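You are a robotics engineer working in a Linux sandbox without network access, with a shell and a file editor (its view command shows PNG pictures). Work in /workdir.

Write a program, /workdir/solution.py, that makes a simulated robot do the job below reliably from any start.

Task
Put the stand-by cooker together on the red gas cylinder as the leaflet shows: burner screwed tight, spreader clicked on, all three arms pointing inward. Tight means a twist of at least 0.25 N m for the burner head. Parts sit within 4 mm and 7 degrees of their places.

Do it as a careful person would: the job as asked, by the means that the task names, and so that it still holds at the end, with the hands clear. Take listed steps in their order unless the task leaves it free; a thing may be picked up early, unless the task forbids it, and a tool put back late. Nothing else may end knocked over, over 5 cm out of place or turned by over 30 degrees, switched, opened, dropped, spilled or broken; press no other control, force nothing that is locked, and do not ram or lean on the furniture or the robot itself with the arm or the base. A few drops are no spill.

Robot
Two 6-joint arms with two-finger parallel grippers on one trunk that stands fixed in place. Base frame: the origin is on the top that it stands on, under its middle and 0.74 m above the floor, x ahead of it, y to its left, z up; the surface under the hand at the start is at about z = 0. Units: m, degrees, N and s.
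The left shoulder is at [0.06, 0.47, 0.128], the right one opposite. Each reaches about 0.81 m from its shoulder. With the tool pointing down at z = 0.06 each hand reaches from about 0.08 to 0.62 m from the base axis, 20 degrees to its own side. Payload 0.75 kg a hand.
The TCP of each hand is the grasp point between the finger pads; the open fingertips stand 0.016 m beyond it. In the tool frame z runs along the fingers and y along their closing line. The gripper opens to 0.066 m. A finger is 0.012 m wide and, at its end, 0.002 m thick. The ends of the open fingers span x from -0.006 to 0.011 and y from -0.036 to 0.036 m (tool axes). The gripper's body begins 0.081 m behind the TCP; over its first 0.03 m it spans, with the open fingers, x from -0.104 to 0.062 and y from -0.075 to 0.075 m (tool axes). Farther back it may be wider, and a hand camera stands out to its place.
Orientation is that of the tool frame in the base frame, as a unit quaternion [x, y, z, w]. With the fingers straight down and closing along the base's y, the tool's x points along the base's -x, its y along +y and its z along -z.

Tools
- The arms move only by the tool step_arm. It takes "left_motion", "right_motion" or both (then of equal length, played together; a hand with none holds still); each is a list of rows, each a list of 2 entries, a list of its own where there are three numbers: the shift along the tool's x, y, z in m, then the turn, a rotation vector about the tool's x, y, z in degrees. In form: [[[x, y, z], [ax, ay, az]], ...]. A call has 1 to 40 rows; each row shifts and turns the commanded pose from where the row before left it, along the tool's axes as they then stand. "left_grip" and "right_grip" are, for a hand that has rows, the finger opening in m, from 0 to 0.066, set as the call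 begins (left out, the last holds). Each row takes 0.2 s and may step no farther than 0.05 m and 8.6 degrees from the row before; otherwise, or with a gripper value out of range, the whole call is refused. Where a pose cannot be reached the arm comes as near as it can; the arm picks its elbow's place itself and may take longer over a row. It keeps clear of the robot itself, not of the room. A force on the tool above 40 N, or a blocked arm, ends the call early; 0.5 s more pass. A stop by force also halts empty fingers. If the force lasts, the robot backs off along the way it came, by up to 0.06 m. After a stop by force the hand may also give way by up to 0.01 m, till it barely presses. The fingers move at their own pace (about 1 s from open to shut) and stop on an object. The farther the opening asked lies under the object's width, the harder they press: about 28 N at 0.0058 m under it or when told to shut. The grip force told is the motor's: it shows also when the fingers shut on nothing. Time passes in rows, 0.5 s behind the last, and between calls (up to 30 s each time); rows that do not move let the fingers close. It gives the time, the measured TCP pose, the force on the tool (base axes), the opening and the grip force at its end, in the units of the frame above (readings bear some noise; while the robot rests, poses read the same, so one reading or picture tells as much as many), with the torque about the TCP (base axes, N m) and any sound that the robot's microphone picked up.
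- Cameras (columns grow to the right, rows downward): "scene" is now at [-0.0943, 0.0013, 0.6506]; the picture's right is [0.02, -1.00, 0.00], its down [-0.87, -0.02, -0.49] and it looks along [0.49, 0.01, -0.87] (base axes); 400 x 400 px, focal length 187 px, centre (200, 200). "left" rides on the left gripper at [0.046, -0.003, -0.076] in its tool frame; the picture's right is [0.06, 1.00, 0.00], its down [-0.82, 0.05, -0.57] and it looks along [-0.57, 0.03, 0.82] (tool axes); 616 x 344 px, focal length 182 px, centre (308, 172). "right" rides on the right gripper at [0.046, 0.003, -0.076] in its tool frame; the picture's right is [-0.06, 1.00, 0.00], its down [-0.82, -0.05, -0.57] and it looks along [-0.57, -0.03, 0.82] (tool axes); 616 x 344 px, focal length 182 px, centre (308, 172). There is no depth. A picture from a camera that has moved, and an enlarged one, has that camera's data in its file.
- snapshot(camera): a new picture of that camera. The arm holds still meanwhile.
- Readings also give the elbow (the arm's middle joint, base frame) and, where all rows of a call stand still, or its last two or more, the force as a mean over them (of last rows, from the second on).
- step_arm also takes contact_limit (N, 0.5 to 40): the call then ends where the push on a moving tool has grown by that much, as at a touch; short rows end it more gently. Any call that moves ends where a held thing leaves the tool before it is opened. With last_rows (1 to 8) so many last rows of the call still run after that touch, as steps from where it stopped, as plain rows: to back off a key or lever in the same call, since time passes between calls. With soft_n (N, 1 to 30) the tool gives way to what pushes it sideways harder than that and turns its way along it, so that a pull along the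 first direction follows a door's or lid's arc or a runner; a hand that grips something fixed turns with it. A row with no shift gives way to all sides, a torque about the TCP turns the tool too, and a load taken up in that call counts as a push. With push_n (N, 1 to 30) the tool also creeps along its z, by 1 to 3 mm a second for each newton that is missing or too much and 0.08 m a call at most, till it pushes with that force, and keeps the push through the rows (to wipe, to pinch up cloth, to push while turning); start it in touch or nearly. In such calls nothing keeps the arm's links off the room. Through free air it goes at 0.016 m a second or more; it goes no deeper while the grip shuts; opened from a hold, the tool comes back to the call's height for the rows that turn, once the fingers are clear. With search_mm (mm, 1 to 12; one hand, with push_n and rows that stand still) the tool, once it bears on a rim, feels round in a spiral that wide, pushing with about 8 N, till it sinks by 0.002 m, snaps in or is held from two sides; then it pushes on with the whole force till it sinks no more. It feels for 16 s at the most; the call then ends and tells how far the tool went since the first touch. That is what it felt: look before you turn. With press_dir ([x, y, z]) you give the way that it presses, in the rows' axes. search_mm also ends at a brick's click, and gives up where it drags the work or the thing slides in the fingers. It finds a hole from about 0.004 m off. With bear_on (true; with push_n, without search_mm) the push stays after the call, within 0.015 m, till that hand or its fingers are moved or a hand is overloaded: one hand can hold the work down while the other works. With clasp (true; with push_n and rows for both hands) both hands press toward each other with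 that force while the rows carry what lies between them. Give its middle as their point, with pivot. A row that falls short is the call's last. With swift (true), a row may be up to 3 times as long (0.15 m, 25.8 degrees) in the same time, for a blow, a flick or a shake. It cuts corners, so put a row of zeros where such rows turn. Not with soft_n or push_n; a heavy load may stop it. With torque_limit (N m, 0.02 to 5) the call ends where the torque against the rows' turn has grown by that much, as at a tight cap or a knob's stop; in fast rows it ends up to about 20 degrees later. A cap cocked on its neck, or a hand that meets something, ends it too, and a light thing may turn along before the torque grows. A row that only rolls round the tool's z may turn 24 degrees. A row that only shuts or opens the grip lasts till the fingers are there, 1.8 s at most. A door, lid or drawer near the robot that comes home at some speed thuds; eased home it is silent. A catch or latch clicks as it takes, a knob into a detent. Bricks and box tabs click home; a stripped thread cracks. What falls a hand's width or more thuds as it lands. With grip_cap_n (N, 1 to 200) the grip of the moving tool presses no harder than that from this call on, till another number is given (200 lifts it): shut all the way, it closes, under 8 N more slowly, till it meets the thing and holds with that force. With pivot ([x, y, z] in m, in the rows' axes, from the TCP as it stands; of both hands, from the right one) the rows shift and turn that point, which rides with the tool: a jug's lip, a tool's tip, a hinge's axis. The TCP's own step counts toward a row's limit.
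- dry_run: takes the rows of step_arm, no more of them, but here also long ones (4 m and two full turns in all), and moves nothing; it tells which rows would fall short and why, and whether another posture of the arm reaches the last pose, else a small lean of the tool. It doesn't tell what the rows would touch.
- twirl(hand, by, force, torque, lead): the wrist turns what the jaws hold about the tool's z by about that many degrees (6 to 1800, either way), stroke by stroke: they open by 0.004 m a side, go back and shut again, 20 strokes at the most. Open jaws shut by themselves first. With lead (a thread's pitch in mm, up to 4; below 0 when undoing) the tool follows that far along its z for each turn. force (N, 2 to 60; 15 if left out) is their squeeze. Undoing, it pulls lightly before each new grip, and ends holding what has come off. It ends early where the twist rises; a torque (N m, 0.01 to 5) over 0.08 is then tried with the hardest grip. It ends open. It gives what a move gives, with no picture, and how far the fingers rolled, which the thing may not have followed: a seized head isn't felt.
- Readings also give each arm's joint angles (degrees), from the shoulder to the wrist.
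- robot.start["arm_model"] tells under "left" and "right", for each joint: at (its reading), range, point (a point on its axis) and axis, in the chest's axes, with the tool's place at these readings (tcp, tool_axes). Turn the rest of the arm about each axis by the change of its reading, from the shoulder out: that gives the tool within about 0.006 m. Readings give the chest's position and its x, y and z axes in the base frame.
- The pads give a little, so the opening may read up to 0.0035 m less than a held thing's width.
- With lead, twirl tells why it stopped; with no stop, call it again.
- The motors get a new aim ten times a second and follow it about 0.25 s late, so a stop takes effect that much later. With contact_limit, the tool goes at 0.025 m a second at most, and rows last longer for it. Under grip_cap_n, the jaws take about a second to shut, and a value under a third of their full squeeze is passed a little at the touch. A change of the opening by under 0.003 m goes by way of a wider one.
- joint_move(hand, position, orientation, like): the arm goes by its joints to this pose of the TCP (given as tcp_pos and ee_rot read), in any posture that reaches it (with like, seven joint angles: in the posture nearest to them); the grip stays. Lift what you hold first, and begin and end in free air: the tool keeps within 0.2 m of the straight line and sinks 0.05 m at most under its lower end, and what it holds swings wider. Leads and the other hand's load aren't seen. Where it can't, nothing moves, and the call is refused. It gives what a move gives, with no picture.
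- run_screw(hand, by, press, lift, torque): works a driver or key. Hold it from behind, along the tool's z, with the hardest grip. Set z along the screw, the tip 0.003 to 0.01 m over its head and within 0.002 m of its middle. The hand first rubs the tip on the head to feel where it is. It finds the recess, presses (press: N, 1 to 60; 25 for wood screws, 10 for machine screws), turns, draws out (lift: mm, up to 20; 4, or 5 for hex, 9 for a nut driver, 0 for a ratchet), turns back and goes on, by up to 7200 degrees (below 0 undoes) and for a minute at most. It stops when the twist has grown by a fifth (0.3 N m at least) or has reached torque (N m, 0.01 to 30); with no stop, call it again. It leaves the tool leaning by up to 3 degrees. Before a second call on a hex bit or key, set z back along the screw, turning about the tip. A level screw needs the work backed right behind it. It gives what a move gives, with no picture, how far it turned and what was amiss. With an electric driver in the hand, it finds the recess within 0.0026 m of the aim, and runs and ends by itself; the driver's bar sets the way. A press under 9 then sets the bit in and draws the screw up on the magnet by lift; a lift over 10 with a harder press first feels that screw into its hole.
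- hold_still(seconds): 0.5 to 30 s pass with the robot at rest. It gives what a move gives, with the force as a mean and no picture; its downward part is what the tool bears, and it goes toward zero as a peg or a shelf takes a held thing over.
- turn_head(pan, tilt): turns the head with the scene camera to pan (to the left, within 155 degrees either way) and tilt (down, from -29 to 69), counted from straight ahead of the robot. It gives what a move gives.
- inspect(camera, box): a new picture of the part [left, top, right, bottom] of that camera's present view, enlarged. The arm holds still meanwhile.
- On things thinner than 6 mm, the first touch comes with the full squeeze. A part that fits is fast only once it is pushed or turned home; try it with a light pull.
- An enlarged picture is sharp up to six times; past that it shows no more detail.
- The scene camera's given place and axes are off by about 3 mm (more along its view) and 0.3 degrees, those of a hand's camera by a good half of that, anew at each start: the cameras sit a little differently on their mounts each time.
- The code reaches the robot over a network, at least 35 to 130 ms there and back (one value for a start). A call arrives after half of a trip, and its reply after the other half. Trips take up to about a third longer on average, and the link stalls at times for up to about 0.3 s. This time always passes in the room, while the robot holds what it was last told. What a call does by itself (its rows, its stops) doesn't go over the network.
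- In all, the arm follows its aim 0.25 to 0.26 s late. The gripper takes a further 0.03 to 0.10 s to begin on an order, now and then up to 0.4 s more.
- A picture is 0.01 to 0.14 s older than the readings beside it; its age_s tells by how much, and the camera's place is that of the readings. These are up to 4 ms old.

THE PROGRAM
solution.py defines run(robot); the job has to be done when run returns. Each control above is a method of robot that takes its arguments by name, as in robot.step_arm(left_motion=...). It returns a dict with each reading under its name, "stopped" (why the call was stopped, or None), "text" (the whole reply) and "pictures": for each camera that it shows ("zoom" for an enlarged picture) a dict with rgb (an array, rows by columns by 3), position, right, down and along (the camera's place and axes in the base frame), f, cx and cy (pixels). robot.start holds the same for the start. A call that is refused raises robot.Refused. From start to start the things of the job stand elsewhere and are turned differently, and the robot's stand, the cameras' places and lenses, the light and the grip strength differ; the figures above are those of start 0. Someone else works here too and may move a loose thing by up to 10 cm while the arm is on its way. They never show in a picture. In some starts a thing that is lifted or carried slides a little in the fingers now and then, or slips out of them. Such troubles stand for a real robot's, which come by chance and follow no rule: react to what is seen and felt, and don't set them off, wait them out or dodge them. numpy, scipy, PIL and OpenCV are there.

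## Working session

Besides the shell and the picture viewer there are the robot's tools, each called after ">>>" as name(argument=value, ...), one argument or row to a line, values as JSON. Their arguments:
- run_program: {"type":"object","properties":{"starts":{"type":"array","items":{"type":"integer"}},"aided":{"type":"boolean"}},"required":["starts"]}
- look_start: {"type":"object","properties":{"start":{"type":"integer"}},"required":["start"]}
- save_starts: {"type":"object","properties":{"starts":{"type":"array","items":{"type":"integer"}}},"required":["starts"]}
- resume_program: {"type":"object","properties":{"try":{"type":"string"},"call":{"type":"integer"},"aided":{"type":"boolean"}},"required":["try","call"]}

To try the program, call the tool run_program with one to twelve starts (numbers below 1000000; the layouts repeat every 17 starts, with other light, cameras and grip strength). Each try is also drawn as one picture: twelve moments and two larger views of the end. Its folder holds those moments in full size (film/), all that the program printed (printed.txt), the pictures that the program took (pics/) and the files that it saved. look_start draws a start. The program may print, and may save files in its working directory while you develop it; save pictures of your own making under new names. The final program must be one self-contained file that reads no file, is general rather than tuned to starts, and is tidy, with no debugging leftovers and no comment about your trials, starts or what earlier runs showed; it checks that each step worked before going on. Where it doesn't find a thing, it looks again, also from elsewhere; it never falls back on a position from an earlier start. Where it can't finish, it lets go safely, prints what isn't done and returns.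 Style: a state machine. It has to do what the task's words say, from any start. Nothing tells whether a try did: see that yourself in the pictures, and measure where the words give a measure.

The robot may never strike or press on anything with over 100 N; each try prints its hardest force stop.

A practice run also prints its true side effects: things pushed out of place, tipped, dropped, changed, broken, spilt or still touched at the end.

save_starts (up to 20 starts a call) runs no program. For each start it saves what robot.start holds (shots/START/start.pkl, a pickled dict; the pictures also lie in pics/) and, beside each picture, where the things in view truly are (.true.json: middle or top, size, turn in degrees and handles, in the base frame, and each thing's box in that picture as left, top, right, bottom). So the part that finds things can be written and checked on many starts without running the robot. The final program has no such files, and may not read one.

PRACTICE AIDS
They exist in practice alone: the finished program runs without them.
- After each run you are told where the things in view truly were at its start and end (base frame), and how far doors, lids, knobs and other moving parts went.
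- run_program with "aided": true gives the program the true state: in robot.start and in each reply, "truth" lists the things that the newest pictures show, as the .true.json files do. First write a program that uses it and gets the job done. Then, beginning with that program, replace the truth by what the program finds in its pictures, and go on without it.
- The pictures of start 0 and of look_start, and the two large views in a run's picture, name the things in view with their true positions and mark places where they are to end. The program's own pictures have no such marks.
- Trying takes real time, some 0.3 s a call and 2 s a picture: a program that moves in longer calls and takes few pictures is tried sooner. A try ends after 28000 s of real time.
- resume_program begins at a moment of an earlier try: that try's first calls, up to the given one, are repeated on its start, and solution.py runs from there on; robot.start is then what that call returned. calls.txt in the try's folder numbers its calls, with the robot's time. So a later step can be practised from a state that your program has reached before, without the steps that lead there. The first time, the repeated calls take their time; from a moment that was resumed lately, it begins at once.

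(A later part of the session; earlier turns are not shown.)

```bash
cd /workdir/dev; cat p40_fit.py p50_kin.py p70_plan.py
```

```text
# ---------------------------------------------------------------------------- fitting shapes to pictures

class Body:
    """Something with an uncertain pose T in the frame of its parent; doubt is in mm and degrees."""

    def __init__(self, shape, T, doubt=None, parent=None):
        self.shape, self.parent = shape, parent
        self.expect(T, doubt)

    def expect(self, T, doubt=None):
        self.T, self.prior = T.copy(), T.copy()
        self.doubt = None
        if doubt is not None:
            shifts, turns = (np.maximum(np.ones(3) * d, 1e-3) for d in doubt)
            self.doubt = np.r_[shifts * MM, turns * DEG]
        return self

    def place(self, T, parent=...):
        """Puts the body at a pose in the base frame, if told so with a new parent."""
        if parent is not ...:
            self.parent = parent
        self.expect(T if self.parent is None else inv(self.parent.world) @ T)

    @property
    def world(self):
        return self.T if self.parent is None else self.parent.world @ self.T

    @property
    def chain(self):
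        return [self] + ([] if self.parent is None else self.parent.chain)

    @property
    def surprise(self):
        """The pose's departure from the expected one, in standard deviations."""
        D = inv(self.prior) @ self.T
        return np.r_[D[:3, 3], rotvec(D)] / self.doubt


def camera_pose(picture):
    T = pose(picture['position'])
    T[:3, :3] = Rotation.from_matrix(np.stack([picture[k] for k in ('right', 'down', 'along')], 1)).as_matrix()
    return T


def sample(image, pixels):
    """The image's values at pixel positions of any shape."""
    flat = (pixels.reshape(-1, 2) - 0.5).astype(np.float32)
    padded = np.vstack([flat, np.zeros((-len(flat) % 256, 2), np.float32)]).reshape(-1, 256, 2)
    values = cv2.remap(image, padded, None, cv2.INTER_LINEAR, borderMode=cv2.BORDER_CONSTANT)
    return values.reshape(len(padded) * 256, -1)[:len(flat)].reshape(pixels.shape[:-1] + (-1,))


class View:
    """A picture, and the body that carried its camera."""

    def __init__(self, picture, carrier, mount):
        self.rgb, self.f = picture['rgb'], picture['f']
        self.centre = np.array([picture['cx'], picture['cy']])
        self.size = np.array(self.rgb.shape[1::-1])
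        self.carrier, self.mount = carrier, mount
        self._slopes = {}

    @property
    def camera(self):
        return self.carrier.world @ self.mount

    def reduced(self, scale):
        rgb = cv2.resize(self.rgb, None, fx=scale, fy=scale, interpolation=cv2.INTER_AREA)
        cx, cy = self.centre * scale
        return View(dict(rgb=rgb, f=self.f * scale, cx=cx, cy=cy), self.carrier, self.mount)

    def pixels(self, local):
        return self.centre + self.f * local[..., :2] / np.maximum(local[..., 2:], 1e-3)

    def project(self, points):
        return self.pixels(apply(inv(self.camera), points))

    def holds(self, pixels, border=3):
        return ((pixels > border) & (pixels < self.size - border)).all(-1)

    def on_plane(self, pixels, height):
        """Where the sight lines through pixels meet a level plane."""
        C = self.camera
        rays = np.concatenate([(pixels - self.centre) / self.f, np.ones_like(pixels[..., :1])], -1) @ C[:3, :3].T
        return C[:3, 3] + rays * (height - C[2, 3]) / np.minimum(rays[..., 2:], -1e-3)

    def contrast(self, pixels, normals, tones, blur=1.0):
        """How clear an edge with these normals is at these pixels: (0 to 1, steepness)."""
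        if blur not in self._slopes:
            smooth = cv2.GaussianBlur(self.rgb.astype(np.float32), (0, 0), blur)
            self._slopes[blur] = (cv2.Sobel(smooth, -1, 1, 0, scale=blur / 8), cv2.Sobel(smooth, -1, 0, 1, scale=blur / 8),
                                  cv2.GaussianBlur(smooth.mean(2), (0, 0), 2 * blur))
        gx, gy, light = (sample(image, pixels) for image in self._slopes[blur])
        nx, ny = normals[..., :1].astype(np.float32), normals[..., 1:].astype(np.float32)
        across = gx * nx + gy * ny
        steep = np.sqrt(dot(across, across))
        along = gx * ny - gy * nx
        clear = np.maximum(steep - 1.5 * np.sqrt(dot(along, along)) - 0.4, 0) / (light[..., 0] + 30)
        agrees = np.clip(1 - 2 * dot(across, tones.astype(np.float32)) / (steep + 1e-6), 0.3, 1)
        return agrees * clear / (clear + 0.03), steep

    def outline(self, body, others=(), border=-40):
        """The rows of a body's outline that this camera sees, with other bodies in the way."""
        to_camera = inv(self.camera)
        rows = body.shape.outline(apply(inv(body.world), self.camera[:3, 3]))
        local = apply(to_camera @ body.world, rows[:, :3])
        seen = (local[:, 2] > 0.01) & self.holds(self.pixels(local), border)
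        for other in {body, *others}:
            if other.shape is not None and seen.any():
                seen[seen] = ~hidden(local[seen], apply(to_camera @ other.world, other.shape.triangles))
        return rows[seen]

    def marks(self, T, rows):
        """Pixels, pixel normals and depths of outline rows when their body is at T."""
        T = inv(self.camera) @ T
        local = apply(T, rows[:, :3])
        return self.pixels(local), unit((rows[:, 3:6] @ T[:3, :3].T)[:, :2]), local[:, 2]

    def edges_near(self, pixels, normals, tones, reach):
        """Up to four edges across each mark: their offsets along its normal and their clearness."""
        stride = max(1.0, reach / 12)
        offsets = np.arange(-np.ceil(reach / stride) - 1, np.ceil(reach / stride) + 2) * stride
        clear, steep = self.contrast(pixels[:, None] + offsets[:, None] * normals[:, None], normals[:, None],
                                     tones[:, None], 1.0 if stride < 1.6 else 2.0)
        before, here, after = steep[:, :-2], steep[:, 1:-1], steep[:, 2:]
        clear = clear[:, 1:-1] * (here > before) * (here >= after) * self.holds(pixels)[:, None]
        peaks = offsets[1:-1] + stride * np.clip((after - before) / (2 * (2 * here - before - after) + 1e-6), -1, 1)
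        best = np.argsort(-clear * np.exp(-(peaks / reach) ** 2), axis=1)[:, :4]
        return np.take_along_axis(peaks, best, 1), np.take_along_axis(clear, best, 1)

    def match(self, body, others=(), slack=0.5 * MM):
        """The share of a body's visible outline that lies on edges; a little outline counts for less."""
        rows = self.outline(body, others)
        pixels, normals, depth = self.marks(body.world, rows)
        weights = rows[:, 9] * self.holds(pixels)
        if weights.sum() < 5:
            return 0.0
        width = np.hypot(0.9, slack * self.f / depth)[:, None]
        offsets, clear = self.edges_near(pixels, normals, rows[:, 6:9], max(3.0, 2 * width.max()))
        return (np.minimum(2 * clear, 1) * np.exp(-0.5 * (offsets / width) ** 2)).max(1) @ weights / max(weights.sum(), 50)

    def tint(self, hue):
        """How well each pixel has a hue."""
        red, green, blue = np.moveaxis(np.log(cv2.GaussianBlur(self.rgb, (0, 0), 1).astype(np.float32) + 8), 2, 0)
        return np.prod([np.clip(0.5 + np.minimum(value - low, high - value) / 0.12, 0, 1)
                        for value, (low, high) in zip((red - green, green - blue), hue)], axis=0)

    def cover(self, body, nearer_than=np.inf):
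        """The pixels that a body covers."""
        mask, local = np.zeros(self.rgb.shape[:2], np.uint8), apply(inv(self.camera) @ body.world, body.shape.triangles)
        depths = local[:, :, 2]
        for triangle in self.pixels(local[(depths.min(1) > 0.005) & (depths.max(1) < nearer_than)]).astype(np.int32):
            cv2.fillConvexPoly(mask, triangle, 1)
        return mask

    def likeness(self, body, others=()):
        """The match of a body's outline, weighed by how its hue stands out from what is round it."""
        match = self.match(body, others)
        if not body.shape.hue or not match:
            return match
        depth = apply(inv(self.camera) @ body.world, body.shape.middle)[2]
        inside = self.cover(body)
        away = cv2.distanceTransform(1 - inside, cv2.DIST_L2, 3) * depth / self.f
        outside = (away > 2 * MM) & (away < 10 * MM)
        for other in others:
            inside = inside & (1 - self.cover(other, depth))
            outside = outside & (1 - self.cover(other))
        tint = self.tint(body.shape.hue)
        within, without = ((tint * mask).sum() / (mask.sum() + 20) for mask in (inside, outside))
        return match * (0.5 + 0.7 * min(within / 0.75, 1) - 0.4 * without)


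def fit(sightings, others=(), spreads=(4, 2, 1, 0.5), trust=1.0):
    """Moves the uncertain bodies and camera carriers till outlines lie on edges.

    sightings are (view, body) pairs; spreads tell, round by round, how far off (mm) an edge may be."""
    free = list(dict.fromkeys(b for view, body in sightings for b in body.chain + view.carrier.chain if b.doubt is not None))
    others = [*others, *(body for _, body in sightings)]
    for spread in spreads:
        found = []
        for view, body in sightings:
            rows = view.outline(body, others)
            if len(rows) < 5:
                continue
            pixels, normals, depth = view.marks(body.world, rows)
            scale = MM * view.f / depth
            width = np.hypot(0.8, spread * scale)
            offsets, clear = view.edges_near(pixels, normals, rows[:, 6:9], max(3.0, 2.5 * np.median(width)))
            found.append((view, body, rows, normals, dot(pixels, normals)[:, None] + offsets, clear, width, np.hypot(1.0, 0.3 * scale)))
        for _ in range(4):
            doubts = np.concatenate([b.doubt for b in free])
            H, g = np.diag(doubts ** -2.0), -np.concatenate([b.surprise for b in free]) / doubts
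            for view, body, rows, normals, targets, clear, width, noise in found:
                C, points = view.camera, apply(body.world, rows[:, :3])
                local = apply(inv(C), points)
                misses = targets - dot(view.pixels(local), normals)[:, None]
                votes = clear * np.exp(-0.5 * (misses / width[:, None]) ** 2)
                votes /= votes.sum(1, keepdims=True) + 0.2
                slope = np.c_[normals, -dot(normals, local[:, :2]) / local[:, 2]] * view.f / local[:, 2:] @ C[:3, :3].T
                J = np.zeros((len(rows), len(g)))
                for k, b in enumerate(free):
                    sign = (b in body.chain) - (b in view.carrier.chain)
                    if sign:
                        W = b.world
                        J[:, 6 * k:6 * k + 6] = sign * np.c_[slope @ W[:3, :3], np.cross(points - W[:3, 3], slope) @ W[:3, :3]]
                weights = trust * rows[:, 9] / (noise * np.maximum(noise, width))
                H += J.T @ (J * (weights * votes.sum(1))[:, None])
                g += J.T @ (weights * dot(votes, misses))
            step = np.linalg.solve(H, g).reshape(-1, 6)
            for b, d in zip(free, step):
                b.T = b.T @ pose(d[:3], d[3:])


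# ---------------------------------------------------------------------------- searching in pictures

class Sieve:
    """A reduced picture's edges, sorted by their direction, for trying an outline at very many poses."""

    WAYS = 16

    def __init__(self, view, pixels_apart):
        self.view, self.maps = view.reduced(min(1.0, 2.0 / pixels_apart)), {}

    def _map(self, tone):
        if tone not in self.maps:
            pixels = np.moveaxis(np.indices(self.view.size), 0, -1) + 0.5
            ways = np.arange(self.WAYS) * 2 * np.pi / self.WAYS
            clear = np.array([self.view.contrast(pixels, np.array([np.cos(a), np.sin(a)]), np.array(tone))[0] for a in ways])
            clutter = cv2.GaussianBlur(clear.mean(0), (0, 0), 4)
            self.maps[tone] = np.pad(clear - clutter, ((0, 0), (1, 1), (1, 1)))
        return self.maps[tone]

    def scores(self, T, rows, shifts, marks=80):
        """How well outline rows lie on edges when their body, at T, is shifted by each of some shifts."""
        rows = rows[np.linspace(0, len(rows) - 1, min(marks, len(rows))).astype(int)]
        to_camera = inv(self.view.camera)
        normals = self.view.marks(T, rows)[1]
        ways = np.round(np.arctan2(normals[:, 1], normals[:, 0]) / (2 * np.pi) * self.WAYS).astype(int) % self.WAYS
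        points, shifts = apply(to_camera @ T, rows[:, :3]), shifts @ to_camera[:3, :3].T
        scale = self.view.f / np.maximum(points[:, 2:] + shifts[:, 2], 0.01)
        u, v = (np.clip((points[:, k, None] + shifts[:, k]) * scale + self.view.centre[k] + 1, 0, self.view.size[k] + 1).astype(int)
                for k in (0, 1))
        return sum(row[9] * self._map(tuple(row[6:9]))[ways[i], u[i], v[i]] for i, row in enumerate(rows)) / rows[:, 9].sum()


def leaders(scores, places, apart, count):
    """Indices of the best scores whose places lie apart."""
    chosen, scores = [], np.array(scores)
    while len(chosen) < count and scores.max() > 0:
        chosen.append(scores.argmax())
        scores[np.linalg.norm(places - places[chosen[-1]], axis=1) < apart] = 0
    return chosen


def grid(*ranges):
    """All combinations of values within +-reach at a step, for (reach, step) pairs."""
    values = [np.arange(-round(reach / step), round(reach / step) + 1) * step for reach, step in ranges]
    return np.stack(np.meshgrid(*values), -1).reshape(-1, len(ranges))


def sweep(view, shape, poses, shifts, step, doubt, others=(), count=6):
    """Tries a shape at some poses, each shifted by each of the shifts (a step apart).

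    Gives the best few as (likeness, fitted body), the best first."""
    local = apply(inv(view.camera) @ pose(apply(poses[0], shape.middle)), shifts)
    wide = np.ptp(shifts, axis=0).max() > 0.2
    if wide:
        seen = (local[:, 2] > 0.02) & view.holds(view.pixels(local), -10)
        shifts, local = shifts[seen], local[seen]
    if not len(shifts):
        return []
    depth = max(np.median(local[:, 2]), 0.06)
    sieve = Sieve(view, step * view.f / depth)
    scores = np.zeros((len(poses), len(shifts)))
    cells = np.unique(np.round(wide * (shifts - shifts.mean(0)) / (0.4 * depth)), axis=0, return_inverse=True)[1].ravel()
    for cell in range(cells.max() + 1):
        middle = shifts[cells == cell].mean(0)
        for k, T in enumerate(poses):
            rows = view.outline(Body(shape, pose(middle) @ T), () if wide else others, -400 if wide else -40)
            if len(rows) > 10:
                scores[k, cells == cell] = sieve.scores(pose(middle) @ T, rows, shifts[cells == cell] - middle)
    if shape.hue and wide:
        tint = cv2.GaussianBlur(sieve.view.tint(shape.hue), (0, 0), 0.01 * sieve.view.f / depth)
        scores *= 0.4 + sample(tint, sieve.view.pixels(local))[:, 0]
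    k, i = np.unravel_index(np.argsort(-scores, axis=None)[:4000], scores.shape)
    marks = np.array([apply(T, shape.middle + np.diag(shape.corners.max(0) - shape.middle)) for T in poses])[k] + shifts[i, None]
    results = []
    for j in leaders(scores[k, i], marks.reshape(len(k), -1), 5 * step, count):
        body = Body(shape, pose(shifts[i[j]]) @ poses[k[j]], doubt)
        fit([(view, body)], others, (0.7 * step / MM, 0.4 * step / MM, 0.2 * step / MM))
        results.append((view.likeness(body, others), body))
    return sorted(results, key=lambda result: -result[0])


def orient(view, body, others=(), reach=8.0):
    """Finds how a hand's camera is truly turned, to within reach degrees, from a body that it sees."""
    hand, C, rows = view.carrier, view.camera, view.outline(body, others)
    if len(rows) < 20:
        return 0.0
    sight = C @ aligning(UP, apply(inv(C) @ body.world, rows[:, :3].mean(0)))
    swings = grid((reach, 0.8), (reach, 0.8), (0.6 * reach, 1.6))
    turned = [sight @ pose(rotvec=swing * DEG) @ inv(sight) for swing in swings]
    sieve = Sieve(view, 0.8 * DEG * view.f)
    scores = [sieve.scores(T @ body.world, rows, np.zeros((1, 3)))[0] for T in turned]
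    start, doubt, body.doubt, results = hand.T, body.doubt, None, []
    for i in leaders(scores, swings * [1, 1, 0.5], 1.6, 4):
        hand.T = inv(turned[i]) @ start
        fit([(view, body)], others, (5, 3, 2, 1.5, 1, 0.5))
        results.append((view.match(body, others), hand.T))
    body.doubt = doubt
    score, hand.T = max(results, key=lambda result: result[0], default=(0.0, start))
    return score
# ---------------------------------------------------------------------------- arm kinematics

def turns(axis, degrees):
    """Rotation matrices about one axis for an array of angles."""
    c, s = np.cos(np.asarray(degrees) * DEG), np.sin(np.asarray(degrees) * DEG)
    k = 'xyz'.index(axis)
    i, j = (k + 1) % 3, (k + 2) % 3
    R = np.zeros(c.shape + (3, 3))
    R[..., k, k], R[..., i, i], R[..., j, j], R[..., j, i], R[..., i, j] = 1, c, c, s, -s
    return R


def downward(yaw=0.0, lean=0.0):
    """Fingers down, the camera's back toward the heading yaw; a lean swings the fingertips that way."""
    return turn('z', yaw) @ turn('y', 180 - lean)


class Linkage:
    """One arm's six joints (degrees): waist, shoulder, elbow, forearm roll, wrist pitch, wrist roll."""

    def __init__(self, model, chest):
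        points = np.array(model['point'])
        self.limits = np.array(model['range'])[[0, 1, 3, 4, 5, 6]]
        self.shoulder = points[1] + chest
        self.side = np.sign(model['axis'][0][2])
        upper = points[3] - points[1]
        self.upper, self.fore = np.linalg.norm(upper), np.linalg.norm(points[5] - points[3])
        self.tool = np.linalg.norm(model['tcp'] - points[5])
        self.crook = angle(upper, UP) * np.sign(model['at'][1] + 11) - model['at'][1]

    def links(self, q):
        """Elbow, wrist and tool pose for joint angles (or for rows of them)."""
        q = np.moveaxis(np.asarray(q, float), -1, 0)
        waist = turns('z', self.side * q[0])
        elbow = self.shoulder + (waist @ turns('y', q[1] + self.crook))[..., 2] * self.upper
        forearm = waist @ turns('y', q[1] + q[2] - 90)
        wrist = elbow + forearm[..., 0] * self.fore
        T = np.zeros(q[0].shape + (4, 4))
        T[..., :3, :3] = forearm @ turns('x', self.side * q[3]) @ turns('y', q[4]) @ turns('x', self.side * q[5]) @ turns('y', 90)
        T[..., :3, 3], T[..., 3, 3] = wrist + T[..., :3, 2] * self.tool, 1
        return elbow, wrist, T

    def forward(self, q):
        return self.links(q)[2]

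    def inverse(self, T):
        """Joint angles (elbow up, wrist bent down) for tool poses; out of reach, the elbow gets under its limit."""
        d = T[..., :3, 3] - T[..., :3, 2] * self.tool - self.shoulder
        out, far = np.hypot(d[..., 0], d[..., 1]), np.linalg.norm(d, axis=-1)
        cos = (far ** 2 - self.upper ** 2 - self.fore ** 2) / (2 * self.upper * self.fore)
        bend = np.arccos(np.clip(cos, -1, 1))
        waist = np.arctan2(d[..., 1], d[..., 0]) / DEG
        shoulder = (np.arctan2(out, d[..., 2]) - np.arctan2(self.fore * np.sin(bend), self.upper + self.fore * np.cos(bend))) / DEG - self.crook
        elbow = bend / DEG + self.crook
        W = np.swapaxes(turns('z', waist) @ turns('y', shoulder + elbow - 90), -1, -2) @ T[..., :3, :3] @ turns('y', -90)
        return np.stack([self.side * waist, shoulder, elbow - 1000 * np.maximum(cos - 1, 0),
                         self.side * np.arctan2(W[..., 1, 0], -W[..., 2, 0]) / DEG, np.arccos(np.clip(W[..., 0, 0], -1, 1)) / DEG,
                         self.side * np.arctan2(W[..., 0, 1], W[..., 0, 2]) / DEG], -1)


# ---------------------------------------------------------------------------- finding a way

class Room:
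    """What a hand has to keep clear of: bodies, and a floor that stands for all low things.

    Bare points (the fingers, what they hold) may be given a lower floor than balls."""

    FAR, FLOOR = 0.05, 0.045

    def __init__(self, bodies, floor=FLOOR):
        self.floor = floor
        self.blocks = [(body.world @ T, *sizes) for body in bodies for T, *sizes in body.shape.blocks]

    def clearance(self, balls):
        """The least distance to anything, for each set of balls."""
        flat = balls.reshape(-1, 4)
        least = np.minimum(flat[:, 2] - np.where(flat[:, 3] > 0, self.FLOOR, self.floor), self.FAR + flat[:, 3])
        x, y = np.ascontiguousarray(flat[:, :2].T)
        for T, half, r, wall in self.blocks:
            reach = np.abs(T[:2, :3]) @ (half + [r, r, 0]) + self.FAR + 0.036
            near = np.nonzero((np.abs(x - T[0, 3]) < reach[0]) & (np.abs(y - T[1, 3]) < reach[1]))[0]
            a, b, c = (np.abs(apply(inv(T), flat[near, :3])) - half).T
            side = np.hypot(np.maximum(a, 0), np.maximum(b, 0)) + np.minimum(np.maximum(a, b), 0) - r
            side = np.maximum(side, -side - wall)
            distance = np.hypot(np.maximum(side, 0), np.maximum(c, 0)) + np.minimum(np.maximum(side, c), 0)
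            least[near] = np.minimum(least[near], distance)
        return (least - flat[:, 3]).reshape(balls.shape[:-1]).min(-1)


def strain(q):
    """How ill a posture suits fine work: 0 for a good one, infinite past the joints' limits."""
    shoulder, elbow, roll, pitch, spin = (q[..., j] for j in range(1, 6))
    excess = [(65 - elbow) / 18, (pitch - 112) / 8, (35 - pitch) / 10, (np.abs(roll) - 65) / 25, (np.abs(spin) - 150) / 15]
    allowed = ((elbow > 20) & (elbow < 150) & (shoulder > -75) & (shoulder < 85) & (pitch > 12) & (pitch < 123)
               & (np.abs(roll) < 125) & (np.abs(spin) < 171))
    return np.where(allowed, (np.maximum(excess, 0) ** 2).sum(0), np.inf)


def crowding(clearance, wanted=0.016):
    """The cost of working so near to other things."""
    return np.where(clearance > 2.5 * MM, (np.maximum(wanted - clearance, 0) / 0.006) ** 2, np.inf)


def find_route(start, goal, clearance, margin=0.02):
    """Joint waypoints from start to goal that keep a margin, or as much of it as the ends allow."""
    weights = np.array([8, 8, 6, 3, 3, 1.5]) * MM  # about how far a degree moves the hand

    def length(a, b):
        return np.linalg.norm((a - b) * weights, axis=-1)

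    ends = clearance(np.array([start, goal]))

    def free(a, b):
        q = np.linspace(a, b, int(length(a, b) / 0.015) + 2)
        needed = np.minimum(np.minimum(ends[0] + 0.15 * length(q, start), ends[1] + 0.15 * length(q, goal)) - 3 * MM, margin)
        return (clearance(q) >= needed).all()

    if free(start, goal):
        return [goal]
    dice = np.random.default_rng(0)
    for spread in (0.5, 1.0, 1.5, 2.0):
        shares = np.clip(dice.uniform(-0.3, 1.3, (160, 1)), 0, 1)
        vias = start + shares * (goal - start) + spread * (dice.normal(size=(160, 6)) * [8, 10, 12, 8, 12, 10] - [0, 14, 0, 0, 0, 0])
        vias = vias[np.isfinite(strain(vias))]
        vias = vias[clearance(vias) > margin]
        firsts = [v for v in vias[np.argsort(length(vias, start))[:40]] if free(start, v)]
        lasts = [v for v in vias[np.argsort(length(vias, goal))[:40]] if free(v, goal)]
        pairs = sorted(itertools.product(firsts, lasts), key=lambda p: length(start, p[0]) + length(*p) + length(p[1], goal))
        for a, b in pairs[:60]:
            if free(a, b):
                return [a, b, goal]
    raise Setback('no free way was found')


def looking(point, distance, yaw, lean):
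    """A tool pose whose camera has a point at this distance, in the clear beyond the fingertips."""
    return pose(point) @ downward(yaw, lean) @ shift(0.24 * distance - 0.046, 0, 0.076 - distance)
```

```bash
cd /workdir/dev; cat xlog.py; cat lg.sh pm.py; cat tp.sh; nproc; free -g
```

```text
# ======== dev logging (not part of the final program)
import pickle, time, traceback, functools
np.set_printoptions(precision=1, suppress=True, linewidth=200)
LOG = None
JOB = [None]
NCALL = [0]
def log(*a):
    global LOG
    if LOG is None: LOG = open('log.txt', 'w')
    print(*a, file=LOG, flush=True)
def v6(T): return np.r_[T[:3, 3] / MM, rotvec(T) / DEG]
NV = [0]
def show(view, bodies, name=''):
    im = cv2.resize(view.rgb, None, fx=1.3, fy=1.3, interpolation=cv2.INTER_CUBIC)
    for i, b in enumerate(bodies):
        rows = view.outline(b, [*bodies, view.carrier])
        for p in view.marks(b.world, rows)[0]:
            q = p * 1.3 - 0.5
            if np.abs(q).max() < 1e4: cv2.circle(im, (int(q[0] * 16), int(q[1] * 16)), 13, [(0, 255, 0), (0, 255, 255), (255, 0, 255), (255, 255, 0)][i % 4], -1, cv2.LINE_AA, 4)
    NV[0] += 1
    cv2.imwrite(f'v{NV[0]:03d}_{name.replace(" ", "")}.jpg', im[..., ::-1], [cv2.IMWRITE_JPEG_QUALITY, 85])
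    return f'v{NV[0]:03d}'
def snap(view, name):
    sc = JOB[0].scene
    tag = show(view, [t for t in sc.things if t.located or t.parent is not None and t.parent.parent is None and not isinstance(t.parent, Thing)], name)
    pickle.dump(dict(rgb=cv2.imencode('.png', view.rgb)[1], f=view.f, c=view.centre, carrier=view.carrier.world, mount=view.mount, width=JOB[0].hand.value('width'),
                     things=[(t.world, t.located, sc.things.index(t.parent) if t.parent in sc.things else None if t.parent is None else 'hand') for t in sc.things],
                     grasp=JOB[0].move and JOB[0].move.grasp), open(f'{tag}.pkl', 'wb'))
    return tag
def patch(cls, name):
    def deco(f):
        old = getattr(cls, name)
        @functools.wraps(old)
        def new(self, *a, **k): return f(old, self, *a, **k)
        setattr(cls, name, new)
    return deco
class Counting:
    def __init__(self, robot): self._r = robot
    def __getattr__(self, n):
        f = getattr(self._r, n)
        if n in ('start', 'Refused') or not callable(f): return f
        def g(**k):
            NCALL[0] += 1
            r = f(**k)
            if 'truth' in r:
                for t in r['truth']: TRUTH[t['name']] = t
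            return r
        return g
TRUTH = {}
@patch(Hand, 'call')
def _(old, h, control, **k):
    r = old(h, control, **k)
    extra = [l for l in h.reply['text'].split('\n') if 'heard' in l or 'push' in l or 'felt' in l]
    opts = {a: b for a, b in k.items() if a in ('contact_limit', 'torque_limit', 'push_n') or 'grip' in a}
    log(f"      #{NCALL[0]} {h.name[0]} {control[:4]}{len(k.get(h.name + '_motion', []))} {opts or ''} t={h.reply['t']:.0f} p={h.pose[:3, 3] / MM} F={np.array(h.value('ft_force'))} tw={h.twist:.2f} r={h.joints[5]:.1f} w={h.value('width') / MM:.1f} {(r or '')[:90]} {extra or ''}")
    return r
@patch(Hand, 'glide')
def _(old, h, route, *a, **k):
    q0 = h.joints; r = old(h, route, *a, **k)
    f = lambda v: ' '.join(f'{x:.2f}' for x in v)
    last = route[-2] if len(route) > 1 else q0
    log(f"        J {h.name[0]} {int(bool(r))} {int(bool(JOB[0].scene.held))} q {f(h.joints)} went {f(route[-1] - last)} lag {f(h.linkage.inverse(h.aim) - h.joints)} err {f(h.joints - route[-1])} mm {(h.pose - h.pose_at(route[-1]))[:3, 3] / MM}")
    return r
for _n in 'survey calibrate search choose pick lift lay carry mate lower click release check screw tighten finish recover give_up'.split():
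    if hasattr(Job, _n):
        @patch(Job, _n)
        def _(old, job, *a, n=_n):
            m = job.move
            log(f"== {n} #{NCALL[0]} t={max(h.reply['t'] for h in job.hands):.0f} real={time.time() - T0[0]:.0f}" + (f" {m.hand.name} {m.part.name} grasp{v6(m.grasp)} place{v6(m.place)}" if n in ('pick', 'mate') else ''))
            try: return old(job, *a)
            except Exception as e:
                log('!!', n, repr(e) if isinstance(e, Setback) else traceback.format_exc()); raise
@patch(Scene, 'spot')
def _(old, sc, thing, camera, views):
    r = old(sc, thing, camera, views); log('  spot', thing.name, r, v6(thing.world)); return r
_sweep = sweep
def sweep(view, shape, poses, shifts, step, *a, **k):
    t = time.time(); r = _sweep(view, shape, poses, shifts, step, *a, **k)
    log(f'     sweep {len(poses)}x{len(shifts)} {time.time() - t:.1f}s', [(round(float(m), 2), (b.T[:3, 3] / MM).round().tolist()) for m, b in r[:3]]); LASTVIEW[0] = view
    return r
LASTVIEW = [None]
_orient = orient
def orient(view, body, *a, **k):
    T = view.carrier.T; r = _orient(view, body, *a, **k); log('   orient', round(r, 2), v6(inv(T) @ view.carrier.T), show(view, [body, view.carrier], 'orient')); return r
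@patch(Hand, 'calibrate')
def _(old, h, looks, body):
    r = old(h, looks, body); log('  calibrated', h.name, round(r, 1), h.trim, 'mount', v6(h.mount @ inv(h.read_mount))); return r
@patch(Scene, 'sight')
def _(old, sc, hand, thing, *a, **k):
    T = thing.world
    try: return old(sc, hand, thing, *a, **k)
    finally: log('  sight', thing.name, v6(thing.world), 'moved', (thing.world - T)[:3, 3] / MM, snap(LASTVIEW[0], 'sight_' + thing.name))
@patch(Scene, 'refine')
def _(old, sc, views, doubts, *a, **k):
    before = [t.T for t in doubts]; r = old(sc, views, doubts, *a, **k)
    log('  refine', [f'{t.name[:4]} {v6(inv(B) @ t.T)}' for t, B in zip(doubts, before)], ' '.join(f'{t.name.split()[-1][:2]}{m * 100:.0f}' for t, m in r.items() if m), snap(views[-1], 'refine')); return r
LIKES = []
@patch(View, 'likeness')
def _(old, v, *a, **k):
    r = old(v, *a, **k); LIKES.append(r); return r
@patch(Scene, 'seek')
def _(old, sc, *a, **k):
    LIKES.clear(); r = old(sc, *a, **k)
    if r != LIKES[0]: log('  JUMP', a[1].name, 'stay', round(LIKES[0], 2), 'to', round(r, 2))
    return r
@patch(Scene, 'gauge')
def _(old, sc, view, part, grasp):
    T = part.T @ grasp; r = old(sc, view, part, grasp); log('  gauge', round(r, 2), v6(T), '->', v6(part.T @ grasp), snap(view, 'gauge')); return r
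@patch(Scene, 'fathom')
def _(old, sc, view, part, place):
    r = old(sc, view, part, place); log('  fathom', round(r, 2), v6(inv(place) @ part.T), snap(view, 'fathom')); return r
@patch(Scene, 'hoisted')
def _(old, sc, view, height):
    r = old(sc, view, height); log('  hoisted', r); return r
@patch(Scene, 'sheathed')
def _(old, sc, view, arm):
    r = old(sc, view, arm); log('  sheathed', r); return r
@patch(Scene, 'swivel')
def _(old, sc, view):
    T = sc.cylinder.T; old(sc, view); d = v6(inv(T) @ sc.cylinder.T)
    if abs(d[5]) > 0.01: log('  SWIVEL', d)
@patch(Scene, 'recall')
def _(old, sc, part, camera):
    r = old(sc, part, camera); log('  recall', part.name, r); return r
@patch(Job, 'look')
def _(old, job):
    r = old(job); log('  LOOK', r / MM, 'tilt', v6(inv(job.scene.cylinder.world @ job.move.place) @ job.move.part.world)[3:]); return r
T0 = [0]
Job.PATIENCE = 3
def run(robot):
    robot = Counting(robot)
    if 'RESUME' in globals():
        robot.start = dict(robot.start, pictures={c: robot.snapshot(camera=c)['pictures'][c] for c in ('left', 'right')})
        if 'arm_model' not in robot.start: robot.start['arm_model'] = pickle.load(open('/workdir/shots/15/start.pkl', 'rb'))['arm_model']
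    T0[0] = time.time(); JOB[0] = job = Job(robot)
    for name in globals().get('RESUME', ()):
        part = getattr(job.scene, name); part.parent = job.scene.cylinder; part.expect(shift(z=part.seat), part.play); job.scene.mounted.append(part)
        job.tight |= name == 'head'
    try: job.run()
    except Exception: log(traceback.format_exc()); print('CRASH', traceback.format_exc()[-300:])
    finally: log('END', job.undone, dict(job.setbacks), f'real={time.time() - T0[0]:.0f} calls={NCALL[0]}')
#!/bin/bash
# lg.sh RUN FROMCALL TOCALL [grep -v pattern]
awk -v a=$2 -v b=$3 '{ if (match($0,/#[0-9]+/)) n=substr($0,RSTART+1,RLENGTH-1)+0; if (n>=a && n<=b) print }' /workdir/runs/$1*/log.txt | grep -Ev "${4:-^ +J |sweep|spot}" | sed -E 's/ +/ /g; s/\[ /[/g; s/ \]/]/g' | cut -c1-${W:-170}
# pm.py width run:id ... -> /tmp/g.png   (overlay jpgs from several runs)
import sys,glob
sys.path.insert(0,'/workdir/dev')
from util import *
w=int(sys.argv[1]); ims=[]
for a in sys.argv[2:]:
    r,ids=a.split(':'); run=sorted(glob.glob(f'/workdir/runs/{r}'))[0]
    for x in ids.split(','):
        lo,_,hi=x.partition('-')
        for k in range(int(lo),int(hi or lo)+1):
            for f in glob.glob(f'{run}/v{k:03d}_*.jpg'):
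                im=np.array(Image.open(f)); ims.append(label(cv2.resize(im,(w,int(w*im.shape[0]/im.shape[1])),interpolation=cv2.INTER_AREA),r[-7:]+' '+f.split('/')[-1][:-4]))
sheet(ims,'/tmp/g.png',1620)
python3 t_plan.py 0 1 2 3 4 5 6 7 8 > /tmp/a.txt 2>&1 & python3 t_plan.py 9 10 11 12 13 14 15 16 > /tmp/b.txt 2>&1; wait; cat /tmp/a.txt /tmp/b.txt | grep -v 'leaflet True'
2
               total        used        free      shared  buff/cache   available
Mem:               3           0           3           0           0           3
Swap:              0           0           0
```

```bash
cd /workdir/dev; time bash tp.sh | sed -E 's/ \[[^]]*\]//g' | cut -c1-200 | tail -60; df -h /workdir | tail -1; du -sh /workdir/runs
```

```text
0 lsh> L0 lhe> L20 TURN l L0 320 e49 r-0 p101 lsp> L10 rF0>2 L10 rE2>0 L42 rW1>1 L42 4s
1 lsh> L0 lhe> L10 TURN l L0 320 e73 r-0 p92 lsp> L0 lF2>1 L0 rW0>2 L50 rF1>0 L40 4s
2 lsh> L0 lhe> L50 TURN l L0 320 e64 r-0 p95 lsp> L10 rF0>2 L20 lE2>1 L50 rE1>0 L42 4s
3 lsh> L-10 lhe> L50 TURN l L16 140 e39 r-16 p100 lsp> L20 rE2>0 L42 rW0>1 L42 rF1>2 L10 4s
4 lsh> L0 rhe> L10 TURN r L0 320 e62 r0 p96 lsp> L20 rF0>2 L10 rE2>0 L42 rW1>1 L42 4s
5 lsh> L0 lhe> L20 TURN l L0 320 e58 r-0 p98 lsp> L10 rF0>2 L10 lE2>1 L50 rE1>0 L42 4s
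6 lsh> L20 lhe> L30 TURN r L0 320 e52 r0 p100 lsp> L20 rF0>2 L10 rE2>0 L42 rW1>1 L42 3s
7 lsh> L0 lhe> L10 TURN l L0 320 e69 r-0 p93 lsp> L10 rF0>2 L10 lF0*>1 L0 rE2>0 L50 rF1>2 L10 6s
8 lsh> L-10 lhe> L20 TURN r L0 320 e39 r0 p105 lsp> L20 rE2>0 L42 rW0>1 L42 rF1>2 L0 4s
9 lsh> L0 lhe> L20 TURN l L0 320 e43 r-0 p103 lsp> L10 rF0>2 L10 rE2>0 L42 rW1>1 L35 3s
10 lsh> L0 lhe> L10 TURN l L0 320 e85 r-0 p89 lsp> L0 rF0>2 L40 lF2>0 L0 lE1>1 L42 5s
11 lsh> L0 lhe> L30 TURN l L0 320 e73 r-0 p92 lsp> L-10 rF0>2 L20 lF0*>1 L0 rE2>0 L50 rF1>2 L20 5s
12 lsh> L0 rhe> L20 TURN l L0 320 e59 r-0 p97 lsp> L-10 rF0>2 L10 rE2>0 L42 lE0*>1 L42 rF1>2 L10 5s
13 lsh> L0 lhe> L10 TURN l L0 320 e65 r-0 p95 lsp> L10 rF0>2 L30 lF0*>1 L0 rE2>0 L57 rF1>2 L30 4s
14 lsh> L0 lhe> L20 TURN l L0 320 e44 r-0 p103 lsp> L10 rF0>2 L10 rE2>0 L50 rW1>1 L42 3s
15 lsh> L0 lhe> L10 TURN l L0 320 e72 r-0 p92 lsp> L0 rF0>2 L10 lF0*>1 L0 rE2>0 L42 rF1>2 L10 6s
16 lsh> L0 rhe> L20 TURN l L0 320 e48 r-0 p101 lsp> L10 rF0>2 L10 rE2>0 L42 rW1>1 L42 4s
/dev/vda        252G  2.8G   79G   4% /
1.4G	/workdir/runs
real	0m49.424s
user	1m32.745s
sys	0m0.894s
```

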